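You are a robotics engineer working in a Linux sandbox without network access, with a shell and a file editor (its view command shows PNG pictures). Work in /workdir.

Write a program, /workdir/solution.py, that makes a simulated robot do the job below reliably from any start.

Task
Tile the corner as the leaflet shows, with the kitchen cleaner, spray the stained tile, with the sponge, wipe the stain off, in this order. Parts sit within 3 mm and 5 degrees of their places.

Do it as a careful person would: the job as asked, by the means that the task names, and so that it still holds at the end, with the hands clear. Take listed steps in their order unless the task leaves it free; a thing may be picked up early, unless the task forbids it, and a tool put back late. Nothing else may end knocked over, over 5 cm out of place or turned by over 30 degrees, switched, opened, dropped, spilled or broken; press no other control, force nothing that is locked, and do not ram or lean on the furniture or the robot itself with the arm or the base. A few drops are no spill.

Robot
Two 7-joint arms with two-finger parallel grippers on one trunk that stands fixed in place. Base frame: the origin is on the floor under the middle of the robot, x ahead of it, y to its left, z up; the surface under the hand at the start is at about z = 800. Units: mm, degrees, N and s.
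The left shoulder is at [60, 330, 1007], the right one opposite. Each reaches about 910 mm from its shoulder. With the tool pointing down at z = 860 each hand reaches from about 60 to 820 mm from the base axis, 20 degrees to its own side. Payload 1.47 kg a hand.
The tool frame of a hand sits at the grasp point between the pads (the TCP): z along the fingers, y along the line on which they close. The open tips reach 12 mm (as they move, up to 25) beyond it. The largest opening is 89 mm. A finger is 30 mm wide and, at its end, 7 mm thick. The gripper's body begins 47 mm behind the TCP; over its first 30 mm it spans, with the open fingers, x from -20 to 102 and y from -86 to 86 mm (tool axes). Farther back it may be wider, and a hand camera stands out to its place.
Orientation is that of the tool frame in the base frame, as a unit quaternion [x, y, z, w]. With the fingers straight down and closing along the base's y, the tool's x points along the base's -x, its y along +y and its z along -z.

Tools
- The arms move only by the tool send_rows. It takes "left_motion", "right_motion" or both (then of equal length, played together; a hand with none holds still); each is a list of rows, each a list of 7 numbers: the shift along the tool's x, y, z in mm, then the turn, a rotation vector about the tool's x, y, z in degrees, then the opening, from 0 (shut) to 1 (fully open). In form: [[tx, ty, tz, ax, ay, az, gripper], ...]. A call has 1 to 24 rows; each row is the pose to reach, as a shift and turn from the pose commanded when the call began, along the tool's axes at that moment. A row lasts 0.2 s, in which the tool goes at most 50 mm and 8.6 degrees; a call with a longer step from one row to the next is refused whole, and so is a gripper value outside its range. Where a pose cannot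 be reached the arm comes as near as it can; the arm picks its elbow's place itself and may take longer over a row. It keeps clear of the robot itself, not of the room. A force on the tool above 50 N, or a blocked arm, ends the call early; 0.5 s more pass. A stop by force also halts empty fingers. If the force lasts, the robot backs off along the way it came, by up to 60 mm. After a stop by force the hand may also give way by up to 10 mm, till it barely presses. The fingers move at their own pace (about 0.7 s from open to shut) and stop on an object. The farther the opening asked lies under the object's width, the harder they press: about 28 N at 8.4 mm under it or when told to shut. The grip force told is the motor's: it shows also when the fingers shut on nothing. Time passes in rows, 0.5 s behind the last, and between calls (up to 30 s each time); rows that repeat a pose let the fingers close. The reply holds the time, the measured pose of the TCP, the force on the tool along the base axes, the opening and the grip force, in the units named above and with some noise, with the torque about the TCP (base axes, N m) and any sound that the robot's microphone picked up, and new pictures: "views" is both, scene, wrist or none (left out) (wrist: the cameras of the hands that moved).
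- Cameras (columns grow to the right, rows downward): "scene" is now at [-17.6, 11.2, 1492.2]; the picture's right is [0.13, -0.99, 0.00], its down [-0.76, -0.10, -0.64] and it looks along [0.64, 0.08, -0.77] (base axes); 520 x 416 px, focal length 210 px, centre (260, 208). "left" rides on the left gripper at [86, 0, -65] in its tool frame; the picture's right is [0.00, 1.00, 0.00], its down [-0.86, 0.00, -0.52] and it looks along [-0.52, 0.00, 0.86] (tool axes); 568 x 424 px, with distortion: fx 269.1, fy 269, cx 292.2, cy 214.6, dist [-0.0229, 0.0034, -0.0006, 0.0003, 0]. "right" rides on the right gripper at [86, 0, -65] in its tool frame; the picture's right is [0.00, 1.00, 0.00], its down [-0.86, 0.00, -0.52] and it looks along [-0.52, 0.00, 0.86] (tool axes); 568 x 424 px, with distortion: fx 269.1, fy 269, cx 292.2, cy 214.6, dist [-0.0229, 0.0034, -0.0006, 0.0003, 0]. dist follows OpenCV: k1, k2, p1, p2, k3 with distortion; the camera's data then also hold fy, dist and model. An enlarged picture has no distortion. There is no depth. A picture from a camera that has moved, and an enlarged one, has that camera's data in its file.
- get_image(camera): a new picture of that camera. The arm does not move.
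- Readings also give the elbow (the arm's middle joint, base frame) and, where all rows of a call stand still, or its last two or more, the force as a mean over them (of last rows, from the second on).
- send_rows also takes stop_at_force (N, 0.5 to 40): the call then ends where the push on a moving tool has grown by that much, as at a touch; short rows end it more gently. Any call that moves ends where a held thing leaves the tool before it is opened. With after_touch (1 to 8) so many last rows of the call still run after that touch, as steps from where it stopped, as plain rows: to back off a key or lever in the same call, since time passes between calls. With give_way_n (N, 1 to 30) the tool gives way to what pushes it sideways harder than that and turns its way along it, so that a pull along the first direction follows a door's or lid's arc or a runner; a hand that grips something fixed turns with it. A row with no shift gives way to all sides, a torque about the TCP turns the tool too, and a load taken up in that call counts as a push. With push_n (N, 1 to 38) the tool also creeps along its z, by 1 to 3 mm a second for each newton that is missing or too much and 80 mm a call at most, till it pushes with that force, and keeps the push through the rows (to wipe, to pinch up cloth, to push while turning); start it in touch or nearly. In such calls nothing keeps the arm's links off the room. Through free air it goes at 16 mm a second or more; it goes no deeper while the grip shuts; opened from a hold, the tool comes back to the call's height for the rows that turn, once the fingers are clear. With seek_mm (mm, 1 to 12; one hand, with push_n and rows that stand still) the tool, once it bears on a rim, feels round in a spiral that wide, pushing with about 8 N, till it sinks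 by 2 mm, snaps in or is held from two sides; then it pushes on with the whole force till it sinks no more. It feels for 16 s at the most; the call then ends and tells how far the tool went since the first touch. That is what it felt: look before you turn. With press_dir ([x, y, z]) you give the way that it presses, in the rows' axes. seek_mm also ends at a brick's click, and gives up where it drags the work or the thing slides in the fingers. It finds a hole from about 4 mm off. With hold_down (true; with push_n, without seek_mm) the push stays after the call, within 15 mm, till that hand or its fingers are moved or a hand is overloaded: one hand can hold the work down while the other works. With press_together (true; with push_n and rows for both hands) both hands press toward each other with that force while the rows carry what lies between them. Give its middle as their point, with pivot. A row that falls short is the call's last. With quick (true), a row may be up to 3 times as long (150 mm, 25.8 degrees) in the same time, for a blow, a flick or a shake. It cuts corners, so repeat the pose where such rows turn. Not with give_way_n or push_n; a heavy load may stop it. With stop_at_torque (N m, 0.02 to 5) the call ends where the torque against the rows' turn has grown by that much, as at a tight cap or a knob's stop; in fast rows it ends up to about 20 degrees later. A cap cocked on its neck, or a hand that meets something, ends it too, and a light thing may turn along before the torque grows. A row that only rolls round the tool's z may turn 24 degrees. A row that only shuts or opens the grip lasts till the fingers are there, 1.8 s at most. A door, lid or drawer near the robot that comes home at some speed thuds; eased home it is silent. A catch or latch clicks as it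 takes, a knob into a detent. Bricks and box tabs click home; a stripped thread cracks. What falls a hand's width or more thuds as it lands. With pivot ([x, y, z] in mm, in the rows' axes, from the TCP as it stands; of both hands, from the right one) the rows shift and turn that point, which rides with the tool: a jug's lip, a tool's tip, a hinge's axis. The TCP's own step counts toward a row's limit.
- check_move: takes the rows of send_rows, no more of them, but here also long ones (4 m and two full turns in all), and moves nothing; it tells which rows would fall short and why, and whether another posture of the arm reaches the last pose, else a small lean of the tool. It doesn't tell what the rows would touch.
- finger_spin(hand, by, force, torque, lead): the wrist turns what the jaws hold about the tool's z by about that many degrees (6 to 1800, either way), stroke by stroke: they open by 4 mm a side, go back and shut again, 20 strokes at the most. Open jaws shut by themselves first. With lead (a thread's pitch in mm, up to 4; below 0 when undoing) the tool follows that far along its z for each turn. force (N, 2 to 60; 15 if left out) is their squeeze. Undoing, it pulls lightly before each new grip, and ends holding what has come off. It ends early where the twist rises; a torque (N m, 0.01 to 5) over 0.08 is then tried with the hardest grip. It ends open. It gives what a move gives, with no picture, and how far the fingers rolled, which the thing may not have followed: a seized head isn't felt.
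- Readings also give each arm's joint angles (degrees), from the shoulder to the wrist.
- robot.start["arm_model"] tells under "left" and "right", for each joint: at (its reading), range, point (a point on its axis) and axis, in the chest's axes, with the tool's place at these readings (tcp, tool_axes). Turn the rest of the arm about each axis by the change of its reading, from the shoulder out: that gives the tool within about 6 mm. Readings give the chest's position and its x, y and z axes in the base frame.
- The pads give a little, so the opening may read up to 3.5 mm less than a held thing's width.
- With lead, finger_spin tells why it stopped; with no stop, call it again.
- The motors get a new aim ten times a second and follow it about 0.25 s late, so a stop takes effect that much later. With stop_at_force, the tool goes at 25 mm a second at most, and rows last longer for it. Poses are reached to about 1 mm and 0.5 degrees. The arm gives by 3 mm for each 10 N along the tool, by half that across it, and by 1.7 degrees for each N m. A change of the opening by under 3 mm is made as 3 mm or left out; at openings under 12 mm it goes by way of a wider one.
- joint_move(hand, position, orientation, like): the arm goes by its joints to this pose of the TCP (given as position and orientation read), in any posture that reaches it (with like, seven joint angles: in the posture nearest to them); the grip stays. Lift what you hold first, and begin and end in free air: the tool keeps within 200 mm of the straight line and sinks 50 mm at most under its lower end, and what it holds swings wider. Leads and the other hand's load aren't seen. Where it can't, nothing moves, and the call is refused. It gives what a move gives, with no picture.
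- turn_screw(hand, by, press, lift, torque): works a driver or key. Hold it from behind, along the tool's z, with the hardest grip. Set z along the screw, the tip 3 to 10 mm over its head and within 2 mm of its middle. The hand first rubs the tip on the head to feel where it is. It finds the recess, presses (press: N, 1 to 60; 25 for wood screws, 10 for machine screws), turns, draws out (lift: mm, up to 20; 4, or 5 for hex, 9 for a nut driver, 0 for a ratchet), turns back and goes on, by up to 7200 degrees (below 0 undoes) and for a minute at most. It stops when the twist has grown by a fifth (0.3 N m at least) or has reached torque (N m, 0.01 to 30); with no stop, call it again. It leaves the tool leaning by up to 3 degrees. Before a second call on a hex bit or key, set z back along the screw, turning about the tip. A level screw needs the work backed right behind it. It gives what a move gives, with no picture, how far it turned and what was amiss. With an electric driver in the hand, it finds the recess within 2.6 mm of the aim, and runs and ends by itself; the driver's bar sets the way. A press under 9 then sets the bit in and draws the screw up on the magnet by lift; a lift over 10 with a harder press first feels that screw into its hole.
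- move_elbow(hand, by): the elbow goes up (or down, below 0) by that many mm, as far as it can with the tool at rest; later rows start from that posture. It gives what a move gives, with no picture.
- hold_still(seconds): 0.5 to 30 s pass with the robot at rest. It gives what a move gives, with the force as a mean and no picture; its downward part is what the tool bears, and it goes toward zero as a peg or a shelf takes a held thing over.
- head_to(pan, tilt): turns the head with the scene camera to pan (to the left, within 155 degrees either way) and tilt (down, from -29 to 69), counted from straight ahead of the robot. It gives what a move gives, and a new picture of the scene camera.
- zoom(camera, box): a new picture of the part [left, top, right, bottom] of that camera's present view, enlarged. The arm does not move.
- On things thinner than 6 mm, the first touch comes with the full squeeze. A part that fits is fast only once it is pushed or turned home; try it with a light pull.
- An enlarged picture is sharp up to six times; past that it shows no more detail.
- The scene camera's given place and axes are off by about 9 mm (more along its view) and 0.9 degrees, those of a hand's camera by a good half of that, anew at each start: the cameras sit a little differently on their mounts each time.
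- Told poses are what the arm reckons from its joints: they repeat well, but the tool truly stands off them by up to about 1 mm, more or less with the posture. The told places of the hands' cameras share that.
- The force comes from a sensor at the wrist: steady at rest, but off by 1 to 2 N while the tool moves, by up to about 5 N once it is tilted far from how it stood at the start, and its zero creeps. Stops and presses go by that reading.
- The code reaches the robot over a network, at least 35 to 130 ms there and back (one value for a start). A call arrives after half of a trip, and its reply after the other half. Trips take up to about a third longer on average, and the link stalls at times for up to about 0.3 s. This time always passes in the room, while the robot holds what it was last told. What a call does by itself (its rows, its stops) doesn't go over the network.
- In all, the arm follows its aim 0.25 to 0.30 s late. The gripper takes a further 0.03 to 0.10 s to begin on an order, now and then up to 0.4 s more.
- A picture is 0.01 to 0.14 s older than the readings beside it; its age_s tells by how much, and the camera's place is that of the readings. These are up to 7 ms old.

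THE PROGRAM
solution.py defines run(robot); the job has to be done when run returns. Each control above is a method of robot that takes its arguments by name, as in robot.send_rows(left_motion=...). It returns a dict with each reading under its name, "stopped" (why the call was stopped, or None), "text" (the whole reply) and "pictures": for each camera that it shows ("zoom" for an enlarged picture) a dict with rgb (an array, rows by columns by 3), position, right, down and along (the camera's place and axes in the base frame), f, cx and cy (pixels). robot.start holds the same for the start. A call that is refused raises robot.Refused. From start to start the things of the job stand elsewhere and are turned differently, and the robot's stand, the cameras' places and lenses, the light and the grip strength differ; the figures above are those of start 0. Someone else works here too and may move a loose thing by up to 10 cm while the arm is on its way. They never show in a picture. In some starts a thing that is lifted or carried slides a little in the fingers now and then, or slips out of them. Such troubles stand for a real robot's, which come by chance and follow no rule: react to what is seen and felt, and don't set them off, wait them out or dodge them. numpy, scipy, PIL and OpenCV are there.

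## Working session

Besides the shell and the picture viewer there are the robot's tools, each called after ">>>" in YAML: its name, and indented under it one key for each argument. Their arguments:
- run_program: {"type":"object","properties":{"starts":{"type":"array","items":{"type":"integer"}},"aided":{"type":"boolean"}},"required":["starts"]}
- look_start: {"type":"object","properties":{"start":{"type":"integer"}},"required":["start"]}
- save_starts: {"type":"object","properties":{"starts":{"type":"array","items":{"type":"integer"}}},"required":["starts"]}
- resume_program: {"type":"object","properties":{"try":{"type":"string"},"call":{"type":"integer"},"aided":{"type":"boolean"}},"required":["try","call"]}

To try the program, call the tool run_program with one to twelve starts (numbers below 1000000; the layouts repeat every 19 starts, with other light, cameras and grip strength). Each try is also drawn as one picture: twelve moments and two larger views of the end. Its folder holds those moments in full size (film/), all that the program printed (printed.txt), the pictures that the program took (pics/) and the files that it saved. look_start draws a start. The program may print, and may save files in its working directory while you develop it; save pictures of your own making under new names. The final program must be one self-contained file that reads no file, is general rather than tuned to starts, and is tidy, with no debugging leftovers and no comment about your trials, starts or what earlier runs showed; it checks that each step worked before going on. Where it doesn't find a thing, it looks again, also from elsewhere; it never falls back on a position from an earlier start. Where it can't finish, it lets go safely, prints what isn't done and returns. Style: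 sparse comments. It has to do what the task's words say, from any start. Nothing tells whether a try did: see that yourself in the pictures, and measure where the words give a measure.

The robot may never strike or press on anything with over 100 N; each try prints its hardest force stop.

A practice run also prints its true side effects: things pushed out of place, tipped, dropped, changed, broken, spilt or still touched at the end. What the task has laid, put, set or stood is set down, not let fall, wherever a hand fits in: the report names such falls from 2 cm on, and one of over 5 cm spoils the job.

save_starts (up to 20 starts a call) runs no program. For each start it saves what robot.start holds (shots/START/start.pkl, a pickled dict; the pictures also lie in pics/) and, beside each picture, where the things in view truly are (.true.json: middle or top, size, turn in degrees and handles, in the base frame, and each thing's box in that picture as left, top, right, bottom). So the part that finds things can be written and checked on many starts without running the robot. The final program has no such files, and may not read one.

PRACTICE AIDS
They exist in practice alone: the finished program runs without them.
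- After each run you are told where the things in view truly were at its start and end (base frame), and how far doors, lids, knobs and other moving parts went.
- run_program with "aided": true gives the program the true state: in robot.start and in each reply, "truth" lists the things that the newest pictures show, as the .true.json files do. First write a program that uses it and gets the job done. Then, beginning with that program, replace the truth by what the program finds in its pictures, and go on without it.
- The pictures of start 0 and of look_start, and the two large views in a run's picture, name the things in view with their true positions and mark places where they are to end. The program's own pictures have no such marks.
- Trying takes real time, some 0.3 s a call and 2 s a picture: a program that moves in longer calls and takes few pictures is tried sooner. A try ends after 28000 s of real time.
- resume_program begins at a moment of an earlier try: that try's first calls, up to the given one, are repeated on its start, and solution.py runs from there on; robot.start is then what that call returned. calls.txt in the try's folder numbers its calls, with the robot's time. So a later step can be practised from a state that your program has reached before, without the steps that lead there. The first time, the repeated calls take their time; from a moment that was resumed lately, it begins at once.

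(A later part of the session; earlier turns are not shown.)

```bash
cd /workdir; cat src/e_faces.py src/m_floor.py
```

```text
WEIGHTS = vec(1, 1.6, 1.6).astype('f4')


def rectangles(view, size, centre, half, yaws, wanted, step=1.5):
    """Level rectangles of this size with four clear edges and the wanted colour, best first, as (score, middle, yaw)."""
    def mean(image, a, b):
        return cv2.blur(image, (int(b / step) // 2 * 2 + 1, int(a / step) // 2 * 2 + 1))

    found, gap = [], 2
    for yaw in yaws:
        c, s = abs(level(yaw)[:2])
        table = grid(centre, yaw, (c * half[0] + s * half[1] + size[0] / 2 + 9, s * half[0] + c * half[1] + size[1] / 2 + 9), step)
        colours = view.sample(table)
        seen = np.isfinite(colours[..., :1]).astype('f4')
        colours = np.nan_to_num(colours)
        edges = []
        for i in (0, 1):
            both = np.roll(seen, gap, i) * np.roll(seen, -gap, i)
            jump = (np.roll(colours, gap, i) - np.roll(colours, -gap, i)) * both * WEIGHTS
            box = (0, size[1] * 0.7) if i == 0 else (size[0] * 0.85, 0)
            share = mean(both, *box)
            strength = np.linalg.norm(mean(jump, *box), axis=2) / np.maximum(share, 0.5)
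            strength = np.maximum(strength, 0.15 * (share < 0.3))
            edges += [np.roll(strength, round(k * size[i] / 2 / step), i) for k in (-1, 1)]
        inner = size[0] - 8, size[1] - 6
        share = mean(seen, *inner)[..., None]
        inside = mean(colours, *inner) / np.maximum(share, 0.1)
        spread = mean(colours[..., 1:] ** 2, *inner) / np.maximum(share, 0.1) - inside[..., 1:] ** 2
        score = np.sqrt(np.tanh(np.array(edges) / 0.6).prod(0)) ** 0.5 * np.exp(-spread.sum(2) / 0.02)
        score *= (share[..., 0] > 0.85) & wanted(inside - view.arm.neutral) & (abs(table - centre)[..., :2] <= half).all(2)
        for at in zip(*np.nonzero((score > 0.15) & (score == ndimage.maximum_filter(score, 9)))):
            found.append((score[at], table[at], yaw))
    best = []
    for item in sorted(found, key=lambda item: -item[0]):
        if all((abs((item[1] - p) @ rot(Z, yaw))[:2] > vec(*size) * 0.6 + 5).any() for _, p, yaw in best):
            best.append(item)
    return best


def fit_face(views, size, middle, R, give, sides=4):
    """Fits a rectangle's pose to its edges; `give` is how freely it may shift along its normal and turn about its axes.

    Returns the pose and the share of each edge that was found where the pose has it."""
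    points, outward, number = [], [], []
    for i, (d, length, width) in enumerate([(X, *size), (-X, *size), (Y, *size[::-1]), (-Y, *size[::-1])][:sides]):
        for s in np.linspace(-1, 1, 14 if width > 60 else 8) * (width / 2 - 5):
            points.append(d * length / 2 + np.cross(Z, d) * s)
            outward.append(d)
            number.append(i)
    points, outward, number = vec(*points), vec(*outward), np.array(number)
    state = np.zeros(6)
    for reach in (5, 3, 2):
        turn, seen, visible = R @ turned(state[3:]), [], []
        placed = middle + R @ state[:3] + points @ turn.T
        for view in views:
            scale = view.scale(placed)
            offsets = np.linspace(-1, 1, 33) * (reach * scale + 1)[:, None]
            (first, uv, n), (inner, *_), (outer, *_) = (
                view.profiles(placed, np.cross(Z, outward) @ turn.T, outward @ turn.T, offsets + d) for d in (-2.5, -0.9, 0.9))
            passed = np.fmax.accumulate(np.linalg.norm((first - first[:, :1]) * WEIGHTS, axis=2), 1)
            at, height = peaks(np.linalg.norm((outer - inner) * WEIGHTS, axis=2) * np.exp(-(passed / 0.25) ** 2), offsets)
            clear = np.isfinite(outer[:, 16, 0]) & ~blocked(placed, view.eye, WALLS)
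            ok = clear & (height > 0.05)
            seen.append((view, points[ok], (uv + at[:, None] * n)[ok], n[ok] / scale[ok, None], number[ok]))
            visible.append(number[clear])

        def misfit(s):
            edges = [((view.project(middle + R @ s[:3] + p @ (R @ turned(s[3:])).T) - uv) * n).sum(1) for view, p, uv, n, _ in seen]
            return np.concatenate([*edges, s / (30, 30, *give)])

        fit = optimize.least_squares(misfit, state, loss='cauchy', f_scale=max(reach / 5, 0.4))
        state = fit.x
    good = np.concatenate([item[4] for item in seen])[abs(fit.fun[:-6]) < 0.8]
    share = np.bincount(good, minlength=sides) / np.maximum(np.bincount(np.concatenate(visible), minlength=sides), 4)
    return middle + R @ state[:3], R @ turned(state[3:]), share


def glazed(colour):
    return (abs(colour[..., 1]) < 0.22) & (abs(colour[..., 2]) < 0.15)


def tilted_faces(view, size, centre, half, wanted):
    """Rectangles of this size and colour in any lie that the view shows whole, as (middle, axes), the clearest first."""
    faces = []
    for scale, narrow in product((0.94, 1.03), (1, 0.8, 0.62, 0.45)):
        seeming = size[0] * scale, size[1] * scale * narrow
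        for score, p, yaw in rectangles(view, seeming, centre, half, range(0, 180, 6), wanted, 2)[:6]:
            ray, across = view.eye - p, level(yaw + 90)
            facing = np.arctan2(ray @ across, ray[2])
            for roll in np.degrees(facing + vec(1, -1) * np.arccos(narrow * np.cos(facing))) if score > 0.33 else ():
                p, R, share = fit_face([view], size, view.eye - ray / scale, leaning(across, roll) @ rot(Z, yaw), (10, 10, 10, 30))
                if share.min() > 0.5 and share.mean() > 0.85 and abs(p[2] - centre[2]) < 40 and R[2, 2] > 0.3:
                    faces.append((share.mean(), p, R))
    faces.sort(key=lambda face: -face[0])
    return [(p, R) for i, (_, p, R) in enumerate(faces) if all(np.linalg.norm(p - face[1]) > 8 for face in faces[:i])]


WHITE, GREY = (113, 55), (113, 35.7)
TILE, SUPPLY, DEPTH = 10, -6, 9.5


@dataclass(eq=False)
class Cell:
    """A floor cell. Its tile is fed, tipped by `roll`, into the corner that lies toward `along` and `across`."""
    hand: str
    size: tuple
    middle: np.ndarray
    along: np.ndarray
    across: np.ndarray
    heading: float
    roll: float

    def tipped(self, pitch):
        return leaning(self.along, pitch) @ leaning(self.across, self.roll) @ tool(self.heading)

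    def misses(self, p, F):
        """From the two ends of a tile with this top and these axes to where they belong."""
        half = F[:, 0] * np.sign(F[:, 0] @ self.along) * 45
        return vec(*[(self.middle + s * (self.along * 45 - half) - p) * (1, 1, 0) for s in (1, -1)])

    def holds(self, p, F, margin):
        return np.linalg.norm(self.misses(p, F), axis=1).max() < margin and p[2] < TILE + 7


CELLS = [Cell('right', WHITE, -Y * 145, X, Y, 180, 25), Cell('right', WHITE, -Y * 87, X, Y, 180, 8),
         Cell('left', WHITE, Y * 87, X, Y, -180, 7), Cell('left', WHITE, Y * 145, X, Y, -180, 8),
         Cell('left', GREY, X * PITCH / 3, -Y, -X, -90, 26), Cell('left', GREY, X * 0, -Y, -X, -90, 10),
         Cell('right', GREY, -X * PITCH / 3, Y, -X, 90, 10)]


def loose_tiles(view, size, centre, half, step):
    """Tiles of this size that lie level beside the panel, as (middle of the top, yaw), the clearest first."""
    found = sorted(((*item, kind) for kind in (WHITE, GREY)
                    for item in rectangles(view, kind, centre, half, range(0, 180, 6), glazed, step)), key=lambda item: -item[0])
    tiles = []
    for i, (score, p, yaw, kind) in enumerate(found):
        rival = any(np.linalg.norm(p - other[1]) < 30 for other in found[:i])
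        if kind == size and score > 0.45 and not rival and not on_panel(p):
            p, R, share = fit_face([view], size, p, rot(Z, yaw), (10, 0.1, 0.1, 30))
            if share.mean() > 0.6 and -25 < p[2] < 30:
                tiles.append((p, azimuth(R[:, 0])))
    return tiles


def tile_guesses(arm, size):
    """Where tiles of this size seem to lie: on the arm's own side, else anywhere."""
    across = []
    for x, y, heading in ((-45, 245, 90), (-90, 40, 110), (-50, 290, 30), (-90, -100, 90), (-120, 200, 150)):
        centre = vec(x, y * arm.sign, SUPPLY)
        view = arm.look_from(*gaze(centre, tool(-heading * arm.sign, 62), 340))
        for p, yaw in sorted(loose_tiles(view, size, centre, (170, 230), 2), key=lambda tile: -tile[0][1] * arm.sign):
            if (p[1] - 65) * arm.sign > 0:
                yield p, yaw
            else:
                across.append((p, yaw))
    yield from across


def tile_hold(arm, p, yaw):
    """The hand's axes for a tile: the way round that suits the wrist, and leaning away from the rack."""
    middle = arm.bearing(p) - 65 * arm.sign
    return leaning(-X, 4 * (p[1] < SIDE - 50)) @ tool(middle + wrap(yaw - middle, 180))


def sight_tile(arm, size, p, yaw):
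    """Hovers over a supposed tile till it lies right under the hand; None if there is none."""
    for _ in range(4):
        if arm.spare(p + Z * 165, tile_hold(arm, p, yaw)) < 5:
            return None
        view = arm.look_from(p + Z * 112, tile_hold(arm, p, yaw), size[1] + 16)
        tiles = loose_tiles(view, size, p, (100, 100), 1.5)
        if not tiles:
            return None
        old, (p, yaw) = p, min(tiles, key=lambda tile: np.linalg.norm(tile[0] - p))
        if np.linalg.norm((p - old)[:2]) < 15:
            return view, p, yaw
    return None


def pick_tile(arm, size, guesses):
    """Takes a tile by its long sides; returns where the middle of its top is in the tool's axes, and where it lay."""
    for guess in chain(guesses, tile_guesses(arm, size)):
        sighting = sight_tile(arm, size, *guess)
        if sighting is None:
            continue
        view, p, yaw = sighting
        R = tile_hold(arm, p, yaw)
        # The narrow tiles lie by the basin: held off their middle, they keep the camera clear of it.
        hold = vec(25 * (size == GREY), 0, tip(size[1]) - DEPTH)
        top = arm.probe(p - R[:, 0] * hold[0], R, beyond=7, wary=True)
        if top is None or abs(top - p[2]) > 7:
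            continue
        p, face, _ = fit_face([view], size, vec(*p[:2], top), rot(Z, yaw), (0.01, 0.1, 0.1, 30))
        R = tile_hold(arm, p, azimuth(face[:, 0]))
        arm.go(p - R @ (hold + Z * (DEPTH + 5)), R)
        arm.grip(size[1] + 7)
        if arm.feel(R[:, 2], DEPTH + 5, 0, force=7, step=3):
            hold[2] = (p - arm.p) @ R[:, 2]
        if hold[2] < tip(size[1]) - 4 and abs(arm.grip(0) - size[1]) < 3.5:
            return hold, (p, yaw)
        arm.grip(size[1] + 6)
        arm.shift(Z * 30)
    return None, None


def lay_tile(arm, cell, hold):
    """Dips a corner of the tile into its cell, feels for the two ribs there and lets it down."""
    (length, width), u, v = cell.size, cell.along, cell.across
    flat, R = tool(cell.heading), cell.tipped(6.5 if cell.roll < 15 else 9)
    corner = hold + flat.T @ (u * length / 2 + v * width / 2 - Z * TILE)
    p = cell.middle + u * (length / 2 - 3) + v * (width / 2 - 2 - 3.5 * np.tan(np.radians(cell.roll))) + Z * 1.5 - R @ corner
    clear = v * 60 * (cell.roll > 15)
    start, held = arm.aim, arm.aim_R
    arm.go(vec(*(start - held[:, 2] * 65)[:2], 70), step=10)
    arm.follow([(vec(min(start[0], -35), max(start[1], -120), 70), held), (vec(*(p + clear)[:2], 70), flat),
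                (p + clear * 0.3 + Z * 24, R), (p + Z * 14, R)], step=25)
    arm.go(p + Z * 9, step=5)
    arm.feel(-Z, 10.5, 3, force=3)
    arm.shift(Z * 1.8)
    arm.feel(u, 3.5, force=3, step=0.6)
    arm.feel(v, 2.5, 4, force=3, step=0.6)
    arm.grip(width + 4)
    arm.shift(-arm.R[:, 2] * 25, step=10)


def slide_tile(arm, points, by):
    """Drags a tile by the first of these points on it that the hand gets at."""
    for point, heading in product(points, (90, 180)):
        p, R = point + Z * tip(0), tool(-heading * arm.sign)
        if hand_clear(p, R, 0) and hand_clear(p + by, R, 0):
            arm.hop(p + Z * 90, R, 0, 125)
            arm.drag(p, by, R)
            arm.shift(Z * 50)
            return


def seat_tile(arm, cell):
    """Feels whether the tile lies flat in its cell, and drags it off a rib that it rests on; False if it does not get there."""
    R, u, v = cell.tipped(5.5), cell.along, cell.across
    top, room = cell.middle + Z * TILE, abs(u) * 45 + abs(v) * (cell.size[1] / 2 - 14)
    for attempt in range(5):
        if attempt or arm.aim[2] > 90:
            arm.hop(top - R[:, 2] * 120, R, 0, 125)
        heights = [arm.probe(top + d, R, 12, 6, wary=True) for d in (0, -u * 42, v * cell.size[1] * 0.33)]
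        arm.shift(-R[:, 2] * 90, step=30)
        if None in heights or max(heights) > TILE + 8:
            return False
        middle, end, side = heights
        if max(heights) < TILE + 2.2 and np.ptp(heights) < 0.9:
            return True
        downhill = unit(u * (end - middle) / 0.37 + v * (middle - side) / 0.33 + rot(Z, 90 * attempt) @ (u + v) * 0.5)
        slide_tile(arm, [top + np.clip(-d * downhill, -room, room) for d in (45, 30, 15, 0)], downhill * 10)
    return False


def tile_glaze(colour):
    """Either kind is bluer or much lighter than the panel."""
    return glazed(colour) & ((colour[..., 1] < -0.02) | (colour[..., 0] > 0.25))


def sight_stray(arm, size, near, empty):
    """The middle and axes of the top of a tile that lies neither in a filled cell nor level on a support, or None."""
    for offset in ((0, 0, 0), (-80, 0, 0), (0, 100, 0), (0, -100, 0)):
        centre = vec(*near[:2], RIB) + offset
        view = arm.look_from(*gaze(centre, tool(-90 * arm.sign, 65), 270))
        faces = [face for face in tilted_faces(view, size, centre, (110, 110), tile_glaze)
                 if not any(cell.holds(*face, 5) for cell in CELLS if cell not in empty)]
        for p, F in sorted(faces, key=lambda face: np.linalg.norm(face[0] - centre)):
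            second = arm.look_from(*gaze(p, tool(arm.bearing(p) - 140 * arm.sign, 75), 230))
            p, F, share = fit_face([view, second], size, p, F, (10, 10, 10, 30))
            if share.min() > 0.4 and (on_panel(p) or F[2, 2] < 0.999 or abs(p[2] - SUPPLY) > 3):
                return p, F
            if np.linalg.norm((p - near)[:2]) < 30:
                return None
    return None


def stray_holds(arm, size, p, F, rests):
    """Poses in which the hand can take a stray tile and put it on an empty support, as (taking, putting, support), the best first."""
    F = F @ rot(Z, 180 * (F[2, 0] < 0))
    roll, holds = np.degrees(np.arctan2(F[2, 1], F[2, 2])), []
    for along, pitch, flip, (rest, yaw) in product((0, 20, -20, 38, -38), (0, 20, -20, 35, -35), (0, 180), rests):
        R = F @ rot(X, -0.2 * roll) @ rot(Y, pitch) @ tool(flip)
        q = p + F @ (along, 0, -TILE / 2) + R[:, 2] * (DEPTH - TILE / 2 - tip(size[1]))
        turn = tile_hold(arm, rest, yaw) @ tool(flip).T @ F.T
        poses = (q, R), (rest + turn @ (q - p), turn @ R)
        twist = abs(wrap(heading_of(R) - arm.bearing(q) + 20 * arm.sign))
        if abs(roll) < 52 and twist < 150 and all(hand_clear(*pose, size[1] + 7) and arm.spare(*pose) > 30 for pose in poses):
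            cost = abs(pitch) + abs(along - min(300 * F[2, 0], 25)) + twist / 10 + np.linalg.norm(rest - p) / 20
            holds.append((cost, *poses, (rest, yaw)))
    return [hold[1:] for hold in sorted(holds, key=lambda hold: hold[0])]


def put_back(arm, size, taking, putting):
    q, R = taking
    arm.hop(q - R[:, 2] * 100, R, size[1] + 7)
    arm.go(q - R[:, 2] * 22, step=20)
    arm.feel(R[:, 2], 22, 0, force=6, step=2)
    shallow = arm.p - q
    if abs(arm.grip(0) - size[1]) > 4:
        arm.grip(size[1] + 7)
        arm.shift(-R[:, 2] * 100, step=20)
        raise Slipped('a stray tile could not be taken')
    arm.follow([(arm.aim - R[:, 2] * 10 + Z * 8, R), (arm.aim - R[:, 2] * 60 + Z * 20, R)], step=10)
    arm.set_down(putting[0] + putting[1] @ R.T @ shallow, putting[1], height=125)


def shove_stray(arm, cell, p, F, attempt):
    """Drags a stray tile toward its cell if it lies on the panel, else downhill or into the open."""
    if on_panel(p):
        misses = cell.misses(p, F)
        end = np.linalg.norm(misses, axis=1).argmax()
        way, by = F[:, 0] * np.sign(F[:, 0] @ cell.along) * (1 - 2 * end), misses[end]
        points = [p + way * d for d in (40, 25, 10, 0, -20) if d < 5 or np.linalg.norm(misses[0] - misses[1]) > 5]
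        slide_tile(arm, points, unit(by) * min(np.linalg.norm(by) + 3, 40))
    else:
        away = unit((F[:, 2] + unit(p * (3, 1, 0)) * 0.1) * (1, 1, 0))
        slide_tile(arm, [p + F[:, 0] * d for d in (0, 25, -25, 45, -45)], rot(Z, (0, 70, -70)[attempt % 3]) @ away * 30)


def recover_tile(arm, empty, near, rests):
    """Gets a stray tile into a cell or onto a support; returns the cell that it filled, and the supports to look at."""
    size, failures, seatings = empty[0].size, 0, 0
    cells = [cell for cell in empty if cell.size == size and cell.hand == arm.side]
    for attempt in range(12):
        stray = sight_stray(arm, size, near, empty)
        if stray is None:
            break
        near, F = stray
        cell = min(cells, key=lambda cell: np.linalg.norm(cell.misses(*stray)))
        holds = stray_holds(arm, size, *stray, rests)
        try:
            if cell.holds(*stray, 3.5) and seatings < 2:
                seatings += 1
                if seat_tile(arm, cell):
                    return cell, []
            elif holds and failures % 3 < 2:
                taking, putting, rest = holds[failures * len(holds) // 8 % len(holds)]
                failures += 1
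                put_back(arm, size, taking, putting)
                near = rest[0]
            else:
                failures += bool(holds)
                shove_stray(arm, cell, *stray, attempt)
        except Slipped:
            near = arm.p if np.linalg.norm((arm.p - near)[:2]) > 90 else near
    return None, [rest for rest in rests if np.linalg.norm((rest[0] - near)[:2]) < 30]


def tile_floor(arm, empty, rests):
    """Lays a tile that is meant for the first empty cell; returns the cell in which it ends."""
    cell, guesses = empty[0], []
    for _ in range(8):
        hold, home = pick_tile(arm, cell.size, guesses)
        if hold is None:
            break
        if cell.size == WHITE:
            rests.append(home)
        try:
            lay_tile(arm, cell, hold)
            if seat_tile(arm, cell):
                return cell
            near = cell.middle
        except Slipped:
            near = arm.p
        filled, guesses = recover_tile(arm, empty, near, rests)
        if filled:
            return filled
    raise Trouble('a floor cell could not be filled')
```

```bash
cd /workdir; cat src/f_things.py src/n_skirting.py
```

```text
def spot_standing(view, centre, half):
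    """The middle and axes of the glaze of the nearest skirting tile that faces the view, or None."""
    table = grid(centre, 0, half, 1.5)

    def colour(offsets):
        colours = view.sample(table.reshape(-1, 1, 3) + offsets)
        count = np.isfinite(colours).sum(1)
        return (np.nansum(colours, 1) / np.where(count > 3, count, np.nan)).reshape(table.shape)

    down, along = -Z * np.linspace(10, 85, 10)[:, None], Y * np.linspace(-48, 48, 10)[:, None]
    sides = [np.linalg.norm((colour(down + s * Y * 54) - colour(down + s * Y * 59)) * WEIGHTS, axis=2) for s in (1, -1)]
    top = colour(along + X * 4.5)
    edges = [np.linalg.norm((top - colour(along + d)) * WEIGHTS, axis=2) for d in (X * 13, -Z * 7)]
    score = np.nan_to_num(np.tanh(np.array(sides + edges) / 0.3).prod(0) ** 0.25) * glazed(top - view.arm.neutral)
    good = (score > max(0.35, 0.7 * score.max())) & (score == ndimage.maximum_filter(score, 15))
    for p in table[good]:
        middle, R, share = fit_face([view], (113, 85), p - Z * 42.5, vec(-Y, Z, -X).T, (10, 0.1, 10, 0.1), sides=3)
        if share.min() > 0.4 and share.mean() > 0.65:
            return middle - R[:, 1] * 10, R
    return None


def stain(view, middle, R):
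    """How many square mm of the middle of a skirting tile's face are speckled dark."""
    a, b = np.meshgrid(np.arange(-48, 48.0), np.arange(-26, 26.0))
    light = view.sample(middle + a[..., None] * R[:, 0] + b[..., None] * R[:, 1])[..., 0]
    light = np.nan_to_num(light, nan=np.nanmedian(light))
    return int((cv2.morphologyEx(light, cv2.MORPH_BLACKHAT, np.ones((11, 1)))[5:-5] > 0.1).sum())


def orange(colour):
    return np.clip((colour[..., 1] - 0.55) / 0.4, 0, 1) * np.clip((colour[..., 1] / 2 - colour[..., 2] - 0.25) / 0.15, 0, 1)


def green(colour):
    return (colour[..., 2] > 0.11) & (colour[..., 2] - colour[..., 1] / 2 > 0.05)


def patches(view, wanted, centre, half):
    """Patches of a colour on the level plane through that centre: their points, 2 mm apart, and whether they are seen whole."""
    table = grid(centre, 0, half, 2)
    colours = view.sample(table) - view.arm.neutral
    unseen = ndimage.binary_dilation(np.isnan(colours[..., 0]), border_value=1)
    labels, count = ndimage.label(wanted(colours) > 0.4)
    return [(table[labels == i], not unseen[labels == i].any())
            for i in np.nonzero(np.bincount(labels.ravel()) > 6)[0] if i]


def spot_sponge(view, centre, half):
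    """The middle and yaw of the sponge's green top, or None."""
    for points, whole in patches(view, green, centre, half):
        middle, (a, b), yaw = cv2.minAreaRect(points[:, :2].astype('f4'))
        if whole and 78 < max(a, b) < 104 and 50 < min(a, b) < 72 and 4 * len(points) > 0.88 * a * b:
            return vec(*middle, centre[2]), yaw + 90 * (a < b)
    return None


def prism(width, *outline):
    return vec(*[(x, y, z) for x, z in outline for y in (-width / 2, width / 2)])


def drum(*rings):
    return vec(*[level(a) * r + Z * z for a in range(0, 360, 30) for r, z in rings])


# The cleaner's neck, collar, trigger, nozzle and head, from the middle of its foot, and which of them are orange.
CLEANER = [(drum((12.7, 185), (12.7, 208)), 0), (drum((15.5, 208), (15.5, 226), (11, 240)), 1),
           (prism(10, (36, 243), (45, 243), (45, 201), (41, 201)), 1),
           (prism(13, (43, 251), (43, 265), (58, 251), (58, 265)), 1),
           (prism(25, (-41, 229), (-29, 262), (-20, 269), (43.5, 270), (43.5, 245)), 0)]


def likeness(views, foot, R):
    """How well a cleaner with this foot and these axes explains the orange in the views (0 to 1)."""
    common, total = 0, 50
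    for view in views:
        order = (0, 1, 2, 3, 4) if (view.eye - foot) @ R[:, 0] < 43 else (0, 1, 2, 4, 3)
        outlines = [view.project(foot + CLEANER[i][0] @ R.T) for i in order]
        low, high = (np.vstack(outlines).min(0).astype(int) - 6).clip(0), (np.vstack(outlines).max(0).astype(int) + 7).clip(0)
        window = slice(low[1], high[1]), slice(low[0], high[0])
        free = view.free[window]
        if not free.size:
            total += 200
            continue
        seen = orange(view.colours[window] - view.arm.neutral) * free
        drawn = np.zeros((free.shape[0] * 3, free.shape[1] * 3, 2), 'u1')
        for uv, i in zip(outlines, order):
            cv2.fillConvexPoly(drawn, cv2.convexHull(((uv - low) * 48 + 16).astype('i4')), (255 * CLEANER[i][1], 255), shift=4)
        paint, body = cv2.resize(drawn, free.shape[::-1], interpolation=cv2.INTER_AREA).transpose(2, 0, 1) / 255
        common += 2 * (paint * seen).sum()
        total += (paint ** 2 * free + seen ** 2 * np.maximum(body, 0.5 * cv2.dilate(body, np.ones((9, 9))))).sum()
    return common / total


def polish(misfit, start):
    simplex = start + 4 * np.eye(len(start) + 1, len(start), -1)
    return optimize.minimize(misfit, start, method='Nelder-Mead', options={'initial_simplex': simplex, 'xatol': 0.2, 'fatol': 0.002})


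def spot_held(view, foot, B):
    """The foot of a cleaner held at about this pose and the angle by which it has swung between the pads, or None."""
    def pose(s):
        R = B @ rot(Y, s[2])
        return foot + B @ (s[0], 0, s[1] + 235) - R[:, 2] * 235, R

    def misfit(s):
        return -likeness([view], *pose(s))

    guesses = sorted(product(range(-40, 41, 8), range(-40, 9, 8), range(-20, 21, 10)), key=misfit)[:3]
    best = min((polish(misfit, vec(*guess)) for guess in guesses), key=lambda fit: fit.fun)
    return (pose(best.x)[0], best.x[2]) if best.fun < -0.6 else None


def spot_cleaner(views, centre, half):
    """The foot and nozzle heading of the cleaner, tried round every small orange patch, or None."""
    guesses = []
    for view in views:
        for points, _ in patches(view, orange, centre + Z * 260, vec(*half) + 60):
            if len(points) < 250:
                tries = [np.r_[points.mean(0) - Z * 260 - level(h) * r, h] for h in range(0, 360, 8) for r in (50, 56)]
                guesses += sorted(((likeness(views, t[:3], rot(Z, t[3])), t) for t in tries), key=lambda guess: -guess[0])[:3]
    fits = [polish(lambda s: 1e-3 * (s[2] - centre[2]) ** 2 - likeness(views, s[:3], rot(Z, s[3])), t)
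            for _, t in sorted(guesses, key=lambda guess: -guess[0])[:10]]
    best = min(fits, key=lambda fit: fit.fun, default=None)
    if best is None or best.fun > -0.68:
        return None
    return best.x[:3], wrap(best.x[3])


RACK, LENGTH, HEIGHT, THICK, SEATED_TOP = vec(-66, -302, 81), 113, 105, 9, 90.5
STAINED = 50


@dataclass
class Slot:
    """A slot at the foot of a wall. Its tile is fed, leaning `out`, into the end that lies toward `along`."""
    foot: np.ndarray
    out: np.ndarray
    along: np.ndarray
    filled: bool = False

    @property
    def edge(self):
        return self.foot + self.out * THICK + Z * (SEATED_TOP - RIB)

    def upright(self, arm):
        """The steepest hand that reaches the slot."""
        hands = [tool(azimuth(self.out) - 90, pitch) for pitch in (90, 75, 60, 50)]
        return next((R for R in hands if arm.spare(self.foot + Z * 140, R) > 15), hands[-1])

    def hemmed(self, slots):
        return any(slot.filled and np.allclose(slot.foot, self.foot + self.along * PITCH) for slot in slots)


def sight_skirting(arm, near):
    """The middle of the top edge of the foremost tile in the rack, its yaw, and whether it is stained."""
    for offset in ((0, 0, 0), (-40, 20, 20), (50, -20, 0), (0, 70, 30), (0, -70, 30)):
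        p = near + offset
        for _ in range(3):
            view = arm.look_from(p + vec(-50, 0, 64), tool(180))
            found = spot_standing(view, vec(*p[:2], RACK[2]), (110, 80))
            if found is None:
                break
            middle, R = found
            old, p = p, vec(*(middle - R[:, 2] * THICK / 2)[:2], RACK[2])
            if np.linalg.norm(p - old) < 15:
                return p, azimuth(-R[:, 2]), stain(view, middle, R) > STAINED
    raise Trouble('no skirting tile was found in the rack')


def pick_skirting(arm, top, R):
    """Takes a tile by its upper edge; returns where the middle of its lower edge is in the tool's axes, or None."""
    p = top - Z * (12 - 8 * abs(R[2, 0])) - R[:, 2] * tip(THICK)
    arm.hop(p + Z * 25, R, 25, height=p[2] + 50)
    if arm.touch(p, force=6, step=4) or abs(arm.grip(0) - THICK) > 3.5:
        arm.grip(25)
        arm.shift(Z * 40)
        return None
    return R.T @ (top - Z * HEIGHT - arm.p)


def stand_skirting(arm, slot, upright, hold, hemmed):
    """Lowers the tile's edge along the wall, dips one corner into the slot, feeds it to the slot's end and lets it slide home."""
    def pose(along, out, up, roll=0):
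        M = leaning(n, 7) @ leaning(u, roll)
        corner = slot.foot + u * (LENGTH / 2 + along) + n * out + Z * up
        return corner - M @ (u * LENGTH / 2 - n * THICK / 2 + upright @ hold), M @ upright

    u, n = slot.along, slot.out
    room, roll = (0, 1.5) if hemmed else (1.5, 2.5)
    high = WALL_TOP + 18 - (upright @ hold)[2]
    arm.shift(Z * 30, step=12)
    arm.follow([(vec(*arm.aim[:2], high), arm.aim_R), (vec(*(slot.foot + n * 68 - upright @ hold)[:2], high), upright)], step=25, turn=6)
    for nudge, press in ((0, 1.5), (1.5, 2.5), (0, 3.5), (-1.5, 3.5), (3, 3.5)):
        # A touch on the floor tiles tells how far the tile hangs out of the fingers.
        arm.go(slot.foot + n * 38 + Z * (TILE - RIB + 14) - upright @ hold, upright, step=25, turn=6)
        if not arm.feel(-Z, 14, 4):
            raise Slipped('the skirting tile is not in the hand')
        hold = upright.T @ vec(*(upright @ hold)[:2], TILE + 0.4 - arm.p[2])
        arm.follow([(arm.aim + Z * 12, upright), pose(nudge + room, 12, 14), pose(nudge + room, 4, 13)], step=10, turn=3)
        arm.resync()
        arm.follow([pose(nudge + room, -press, 12), pose(nudge - 2.5, -press, 7)], step=2)
        if not arm.touch(*pose(nudge - 2.5, -press, -2.5), force=4) or arm.p[2] < pose(0, 0, -1.2)[0][2]:
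            arm.follow([pose(nudge - 2.5, -0.3, -3), pose(nudge - 2.5, -0.3, -7.5, roll), pose(nudge + 2.5, -0.3, -7.5, roll)], step=1, turn=0.7)
            arm.grip(14)
            arm.shift(Z * 40, step=10)
            return
        arm.follow([pose(nudge, 0, 18), pose(nudge, 15, 20)], step=4)
    raise Trouble('a skirting tile would not go into its slot')


def right_skirting(arm, slot):
    """Brings the shut fingers close to the tile's glaze, so that it tips back if it leans out."""
    n = slot.out
    R = leaning(n, 25) @ slot.upright(arm)
    front = slot.edge + n * 9 - Z * 12 - R[:, 2] * tip(0)
    arm.follow([(front + n * 20 + Z * 45, R), (front + n * 20, R)], 0, step=20)
    arm.touch(front, step=2)
    arm.go(front + n * 4, step=1)
    arm.go(front + n * 15 + Z * 60, step=15)


def seat_skirting(arm, slot):
    """Feels whether the tile is down, and drags it off a divider that it rests on; False if the slot is empty."""
    R, u, edge = leaning(slot.out, 25) @ slot.upright(arm), slot.along, slot.edge + slot.out * 6
    for attempt in range(6):
        height = arm.probe(edge, R, 22, 8)
        if height is None:
            return False
        if height < SEATED_TOP + 2.5:
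            right_skirting(arm, slot)
            return True
        ahead, behind = (arm.probe(edge + way * 30, R, 25, 8) or 0 for way in (u, -u))
        downhill = u * np.sign(behind - ahead + rot(Z, 120 * attempt)[1, 0])
        arm.drag(arm.aim + (u - downhill) * 30 - Z * 20, downhill * 30, R)
    raise Trouble('a skirting tile would not sink into its slot')


def tile_walls(arm):
    slots = [*(Slot(vec(BACK, i * PITCH, RIB), -X, Y * (i or 1)) for i in (0, 1, -1)), Slot(vec(0, SIDE, RIB), Y, -X)]
    near, failures = RACK, 0
    while not all(slot.filled for slot in slots):
        top, yaw, stained = sight_skirting(arm, near)
        slot = next((slot for slot in slots[not stained:] if not slot.filled), slots[0])
        upright, near = slot.upright(arm), top
        try:
            hold = pick_skirting(arm, top, rot(Z, 180 + yaw - azimuth(slot.out)) @ upright)
            if hold is None:
                raise Slipped('a skirting tile could not be taken')
            stand_skirting(arm, slot, upright, hold, slot.hemmed(slots))
        except Slipped:
            failures += 1
            if failures > 6:
                raise
            continue
        if not seat_skirting(arm, slot):
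            raise Trouble('a skirting tile does not sit in its slot')
        slot.filled, near = True, top + X * 48
```

```bash
cd /workdir; cat src/p_cleaner.py src/q_sponge.py src/z_run.py
```

```text
COUNTER, GLAZE = -35, BACK - THICK
SHELF, STAIN, NOZZLE, TRIGGER = vec(390, -400, COUNTER), vec(GLAZE, 0, 38), vec(58, 0, 259), vec(15, 0, 204)
READY = 25  # The nozzle's heading at which the right hand gets round the bottle from behind.


@dataclass
class Thing:
    """Where a thing was last seen, and where it was first taken from."""
    p: np.ndarray
    yaw: float = 0
    home: tuple = None

    def taken(self):
        self.home = self.home or (self.p, self.yaw)

    def is_at(self, p, yaw, period=360):
        return np.linalg.norm(self.p - p) < 20 and abs(wrap(self.yaw - yaw, period)) < 12


@dataclass
class Grasp:
    """A hold on the cleaner, in its own frame: the origin under its neck, x along its nozzle."""
    point: np.ndarray
    angle: float
    pitch: float
    opening: float
    width: float
    roll: float = 0

    def at(self, foot, heading):
        return foot + rot(Z, heading) @ self.point, tool(heading + self.angle, self.pitch)

    def way_in(self, arm, foot, heading):
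        p, R = self.at(foot, heading)
        steep = tool(heading + self.angle + self.roll / 3, 60 + self.roll / 2)
        above = arm.within(vec(*(p - R[:, 2] * 130)[:2], foot[2] + 345), steep)
        return [(above, steep), *[(p - R[:, 2] * 110 + Z * 50, R)] * int(self.pitch < 35), (p - R[:, 2] * 75, R)]


def by_collar(angle):
    return Grasp(Z * 210 - level(angle) * 12, angle, 42 if abs(angle) > 75 else 28, 43, 32)


def by_head(angle, pitch):
    return Grasp(Z * 256 - level(angle) * 8, angle, pitch, 60, 24)


BY_BODY = Grasp(vec(-16, 0, 112), 0, 15, 89, 56, -60)  # Held here, the bottle balances when it is tipped.


def sight_cleaner(arm, near, distance=230):
    """The foot and heading of the cleaner, seen from two sides and from close by."""
    for offset in ((0, 0, 0), (-30, 130, 0), (-30, -130, 0), (-150, 0, 0)):
        foot = near + offset
        for _ in range(4):
            target = foot + Z * 235
            views = [arm.look_from(*gaze(target, tool(arm.bearing(target) + side, 50), distance, 21), height=foot[2] + 330)
                     for side in (24, -24)]
            found = spot_cleaner(views, foot, (150, 170))
            if found is None:
                break
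            old, foot = foot, vec(*found[0][:2], near[2])
            if distance < 300 and np.linalg.norm(foot - old) < 25:
                return foot, found[1]
            distance = 230
        distance = 330
    raise Trouble('the kitchen cleaner was not found standing')


def take_cleaner(arm, grasp, cleaner):
    above, *way = grasp.way_in(arm, cleaner.p, cleaner.yaw)
    arm.swing(*above, grasp.roll)
    arm.follow(way, grasp.opening, step=30)
    p, R = grasp.at(cleaner.p, cleaner.yaw)
    if arm.touch(p, R, force=4, step=5) or abs(arm.grip(0) - grasp.width) > 4:
        raise Slipped('the cleaner could not be taken')
    cleaner.taken()
    arm.go(p + Z * 16, step=8)


def leave_cleaner(arm, grasp):
    arm.grip(grasp.opening)
    heading = heading_of(arm.aim_R) - grasp.angle
    out = grasp.way_in(arm, arm.aim - rot(Z, heading) @ grasp.point, heading)[::-1]
    arm.go(*out[0], step=12)
    arm.follow(out[1:], step=30)


def set_cleaner(arm, grasp, foot, heading):
    p, R = grasp.at(foot, heading)
    arm.go(p + Z * 30, R, step=12, turn=5)
    if not arm.touch(p - Z * 12, force=6):
        raise Trouble('the cleaner found nothing to stand on')
    arm.grip(grasp.opening)
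    # The bottle may have slid down till its head rests on the fingers.
    arm.touch(p, force=6)
    leave_cleaner(arm, grasp)


def carry_cleaner(arm, grasp, cleaner, goal):
    """Takes the cleaner to another foot and heading, over the walls if that is far."""
    take_cleaner(arm, grasp, cleaner)
    (p, P), (q, Q) = grasp.at(cleaner.p, cleaner.yaw), grasp.at(*goal)
    if np.linalg.norm(p - q) > 150:
        high = WALL_TOP + 40 + grasp.point[2]
        over = [vec(*(r - level(arm.bearing(r)) * 50 * (foot[2] < 0))[:2], high) for r, foot in ((p, cleaner.p), (q, goal[0]))]
        arm.follow([(p + Z * 60, P), (over[0], P), (over[1], Q), (q + Z * 60, Q)], step=20, turn=4)
    set_cleaner(arm, grasp, *goal)


def far_grasp(arm, foot, heading):
    """How to hold the cleaner at arm's length: by its collar, or by its head if the trigger is in the way."""
    angle = wrap(arm.bearing(foot) - heading)
    return by_collar(np.clip(angle - 15, -95, 95)) if abs(angle) < 125 else by_head(180, 40)


def nearer(foot):
    """A place on the panel where the hand reaches round the cleaner more easily."""
    return vec(foot[0], max(foot[1] - 60, -100), TILE)


def next_move(arm, foot, heading, goal, wanted):
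    """The grasp, foot and heading that bring the cleaner nearer to its goal. On the panel the hand keeps to easy headings."""
    if foot[2] == COUNTER:
        grasp = far_grasp(arm, foot, heading)
        if goal[2] == COUNTER:
            return grasp, goal, wanted
        off = wrap(arm.bearing(goal) + 28 - grasp.angle - wanted)
        return (grasp, goal, wanted) if abs(off) < 58 else (grasp, nearer(goal), wanted + off - np.sign(off) * 58)
    if goal[2] == COUNTER:
        grasp = far_grasp(arm, goal, wanted)
        off = wrap(arm.bearing(foot) + 28 - grasp.angle - heading)
        if abs(off) < 70:
            return grasp, goal, wanted
        goal, wanted = nearer(foot), heading + off - np.sign(off) * 56
    angle = min((0, 180), key=lambda a: max(abs(wrap(h + a - arm.bearing(goal))) for h in (heading, wanted)))
    return by_head(angle, 60), goal, wanted


def bring_cleaner(arm, cleaner, goal, wanted):
    """Moves the cleaner till it is seen standing at the goal with about the wanted heading."""
    for _ in range(10):
        if cleaner.is_at(goal, wanted):
            return
        grasp, *to = next_move(arm, cleaner.p, cleaner.yaw, goal, wanted)
        try:
            carry_cleaner(arm, grasp, cleaner, to)
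            near = to[0]
        except Slipped:
            near = min(cleaner.p, to[0], key=lambda p: np.linalg.norm((p - arm.p)[:2]))
            leave_cleaner(arm, grasp)
        cleaner.p, cleaner.yaw = sight_cleaner(arm, near)
    raise Trouble('the cleaner could not be brought to its place')


def squeeze(arm, p, R):
    """Works the trigger at this pose; tells how often it clicked."""
    back, clicks = arm.aim, 0
    if not arm.touch(p, R, force=8, step=8):
        for _ in range(4):
            arm.grip(0)
            clicks += 'click' in arm.reply['text']
            arm.grip(76)
    arm.go(back, step=20)
    return clicks


def spray(right, left, cleaner):
    """Tips the cleaner toward the stain with one hand while the other works its trigger; tells how often it sprayed."""
    B = rot(Z, np.degrees(np.arcsin((right.origin[1] - 75) / 350))) @ rot(Y, 50)
    tipped, grasp, clicks = STAIN - B @ (NOZZLE + X * 190), BY_BODY, 0
    take_cleaner(right, grasp, cleaner)
    p, R = grasp.at(cleaner.p, cleaner.yaw)
    aside = vec(p[0] - 120, (tipped + B @ grasp.point)[1] - 15, 185), tool(10, 35)
    right.follow([(p + Z * 35, R), aside, (tipped + B @ grasp.point, B @ tool(0, grasp.pitch))], step=15, turn=4)
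    Q = B @ tool(-90, 20)
    q = tipped + B @ TRIGGER - Q[:, 2] * 10
    way = [(q - Q[:, 2] * 120 + Z * 100, tool(-100, 70)), (q - Q[:, 2] * 95, Q)]
    try:
        left.follow(way, 80)
        for _ in range(4):
            found = spot_held(left.look(), tipped, B)
            if found is None:
                break
            grasp = replace(grasp, point=(right.aim - found[0]) @ B @ rot(Y, found[1]), pitch=grasp.pitch - found[1])
            right.go(tipped + B @ grasp.point, B @ tool(0, grasp.pitch), step=5, turn=2)
            if np.linalg.norm(found[0] + B @ rot(Y, found[1]) @ TRIGGER - tipped - B @ TRIGGER) < 6:
                clicks += squeeze(left, q, Q)
            if clicks > 2:
                break
    finally:
        left.go(*way[0])
        left.park()
        if right.held:
            p, R = grasp.at(cleaner.p, cleaner.yaw)
            right.follow([aside, (p + Z * 35, R)], step=15, turn=4)
            set_cleaner(right, grasp, cleaner.p, cleaner.yaw)
    return clicks


def spray_stain(right, left, cleaner):
    """Fetches the cleaner onto the tiled floor, where it can be taken by its body, sprays and puts it back."""
    cleaner.p, cleaner.yaw = sight_cleaner(right, cleaner.p, 330)
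    stand, clicks = vec(-6, np.clip(40 - right.origin[1], -60, 100), TILE), 0
    for _ in range(4):
        bring_cleaner(right, cleaner, stand, READY)
        try:
            clicks += spray(right, left, cleaner)
        except Slipped:
            leave_cleaner(right, BY_BODY)
        cleaner.p, cleaner.yaw = sight_cleaner(right, stand)
        if clicks > 2:
            break
    bring_cleaner(right, cleaner, *cleaner.home)
    if not clicks:
        raise Trouble('the cleaner would not spray')


SPONGE = 90, 60, 32


def sight_sponge(arm, near):
    """The middle of the sponge's top and its yaw."""
    for offset in ((0, 0, 0), (-20, 110, 0), (-20, -110, 0), (110, 0, 0), (-110, 0, 0)):
        p = near + offset
        for _ in range(4):
            view = arm.look_from(*gaze(p, tool(arm.bearing(p), 45), 380), height=260)
            found = spot_sponge(view, p, (190, 190))
            if found is None:
                break
            old, p = p, found[0]
            if np.linalg.norm(p - old) < 25:
                return found
    raise Trouble('the sponge was not found')


def sponge_hold(arm, top, yaw, cleaner):
    """The hand's pose on the sponge: tipped back, which lifts the camera over the wall, and leaning away from the cleaner."""
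    away = (top - cleaner) * (1, 1, 0)
    bearing = arm.bearing(top) - 45
    R = leaning(unit(away), np.clip((150 - np.linalg.norm(away)) / 2.5, 0, 12)) @ tool(bearing + wrap(yaw - bearing, 180), 65)
    return top - Z * 20 - R[:, 2] * tip(45), R


def scrub(arm):
    """Rubs the end of the sponge to and fro over the stain."""
    R = tool(0, 65)
    p = vec(GLAZE - SPONGE[0] / 2, 0, TILE + 4 + SPONGE[2] - 20) - R[:, 2] * tip(45)
    arm.hop(p - X * 16, R, height=190)
    if not arm.feel(X, 16, 14, force=3):
        raise Slipped('the sponge did not meet the tile')
    for _ in range(2):
        strokes = [(0, 35, 0), (0, -35, 0), (0, -35, 11), (0, 35, 11), (0, 35, 22), (0, -35, 22), (0, 0, 0)]
        start = vec(arm.aim[0], *p[1:])
        arm.follow([(start + d, R) for d in strokes], step=18, push_n=6, press_dir=(R.T @ X).tolist())
    arm.go(p - X * 30 + Z * 20, R, step=15)
    arm.shift(-X * 5)


def wipe_stain(arm, sponge, cleaner):
    """Takes the sponge, scrubs the stain and lays the sponge back, till it is seen lying there."""
    near, wiped = sponge.p, False
    for _ in range(7):
        sponge.p, sponge.yaw = sight_sponge(arm, near)
        if wiped and sponge.is_at(*sponge.home, 180):
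            return
        p, R = sponge_hold(arm, sponge.p, sponge.yaw, cleaner.p)
        try:
            arm.hop(p + Z * 45, R, 74, height=190)
            if arm.touch(p, force=8, step=5) or not (arm.grip(42) and arm.held):
                raise Slipped('the sponge could not be taken')
            sponge.taken()
            arm.shift(Z * 45, step=10)
            if not wiped:
                scrub(arm)
                wiped = True
            near, yaw = sponge.home
            turn = rot(Z, wrap(yaw - sponge.yaw, 180))
            arm.set_down(near + turn @ (p - sponge.p), turn @ R, 30)
        except Slipped:
            near = vec(*arm.p[:2], (TILE if on_panel(arm.p) else COUNTER) + SPONGE[2])
            arm.let_go()
    raise Trouble('the sponge could not be handled')


def stain_left(arm):
    view = arm.look_from(vec(-70, 0, 105), tool(180))
    return stain(view, vec(GLAZE, 0, SEATED_TOP - HEIGHT / 2), vec(-Y, Z, -X).T)


def clean_tile(right, left):
    cleaner, sponge = Thing(SHELF), Thing(vec(240, -335, COUNTER + SPONGE[2]))
    for _ in range(3):
        spray_stain(right, left, cleaner)
        wipe_stain(right, sponge, cleaner)
        right_skirting(right, Slot(vec(BACK, 0, RIB), -X, Y))
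        if stain_left(right) < STAINED:
            return
    raise Trouble('the stain would not come off')


def find_work(right, left):
    right.park()
    find_panel(left)
    left.park()
    find_panel(right, (left.origin, azimuth(left.axes[:, 0])))


def tile_floors(right, left):
    empty, rests = list(CELLS), []
    while empty:
        arm, other = (right, left) if empty[0].hand == 'right' else (left, right)
        other.park()
        empty.remove(tile_floor(arm, empty, rests))


def run(robot):
    right, left = Arm(robot, 'right'), Arm(robot, 'left')
    steps = [('finding the panel', lambda: find_work(right, left)), ('tiling the floor', lambda: tile_floors(right, left)),
             ('setting the skirting', lambda: tile_walls(right)), ('spraying and wiping the stain', lambda: clean_tile(right, left))]
    try:
        while steps:
            steps[0][1]()
            steps.pop(0)
    except (Trouble, robot.Refused) as trouble:
        print(f'Not done: {", ".join(name for name, _ in steps)} ({trouble}).')
    for arm in (left, right):
        try:
            if arm.held:
                arm.set_down(*arm.held)
            arm.park()
        except (Trouble, robot.Refused) as trouble:
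            print(f'The {arm.side} hand could not be cleared ({trouble}).')
```

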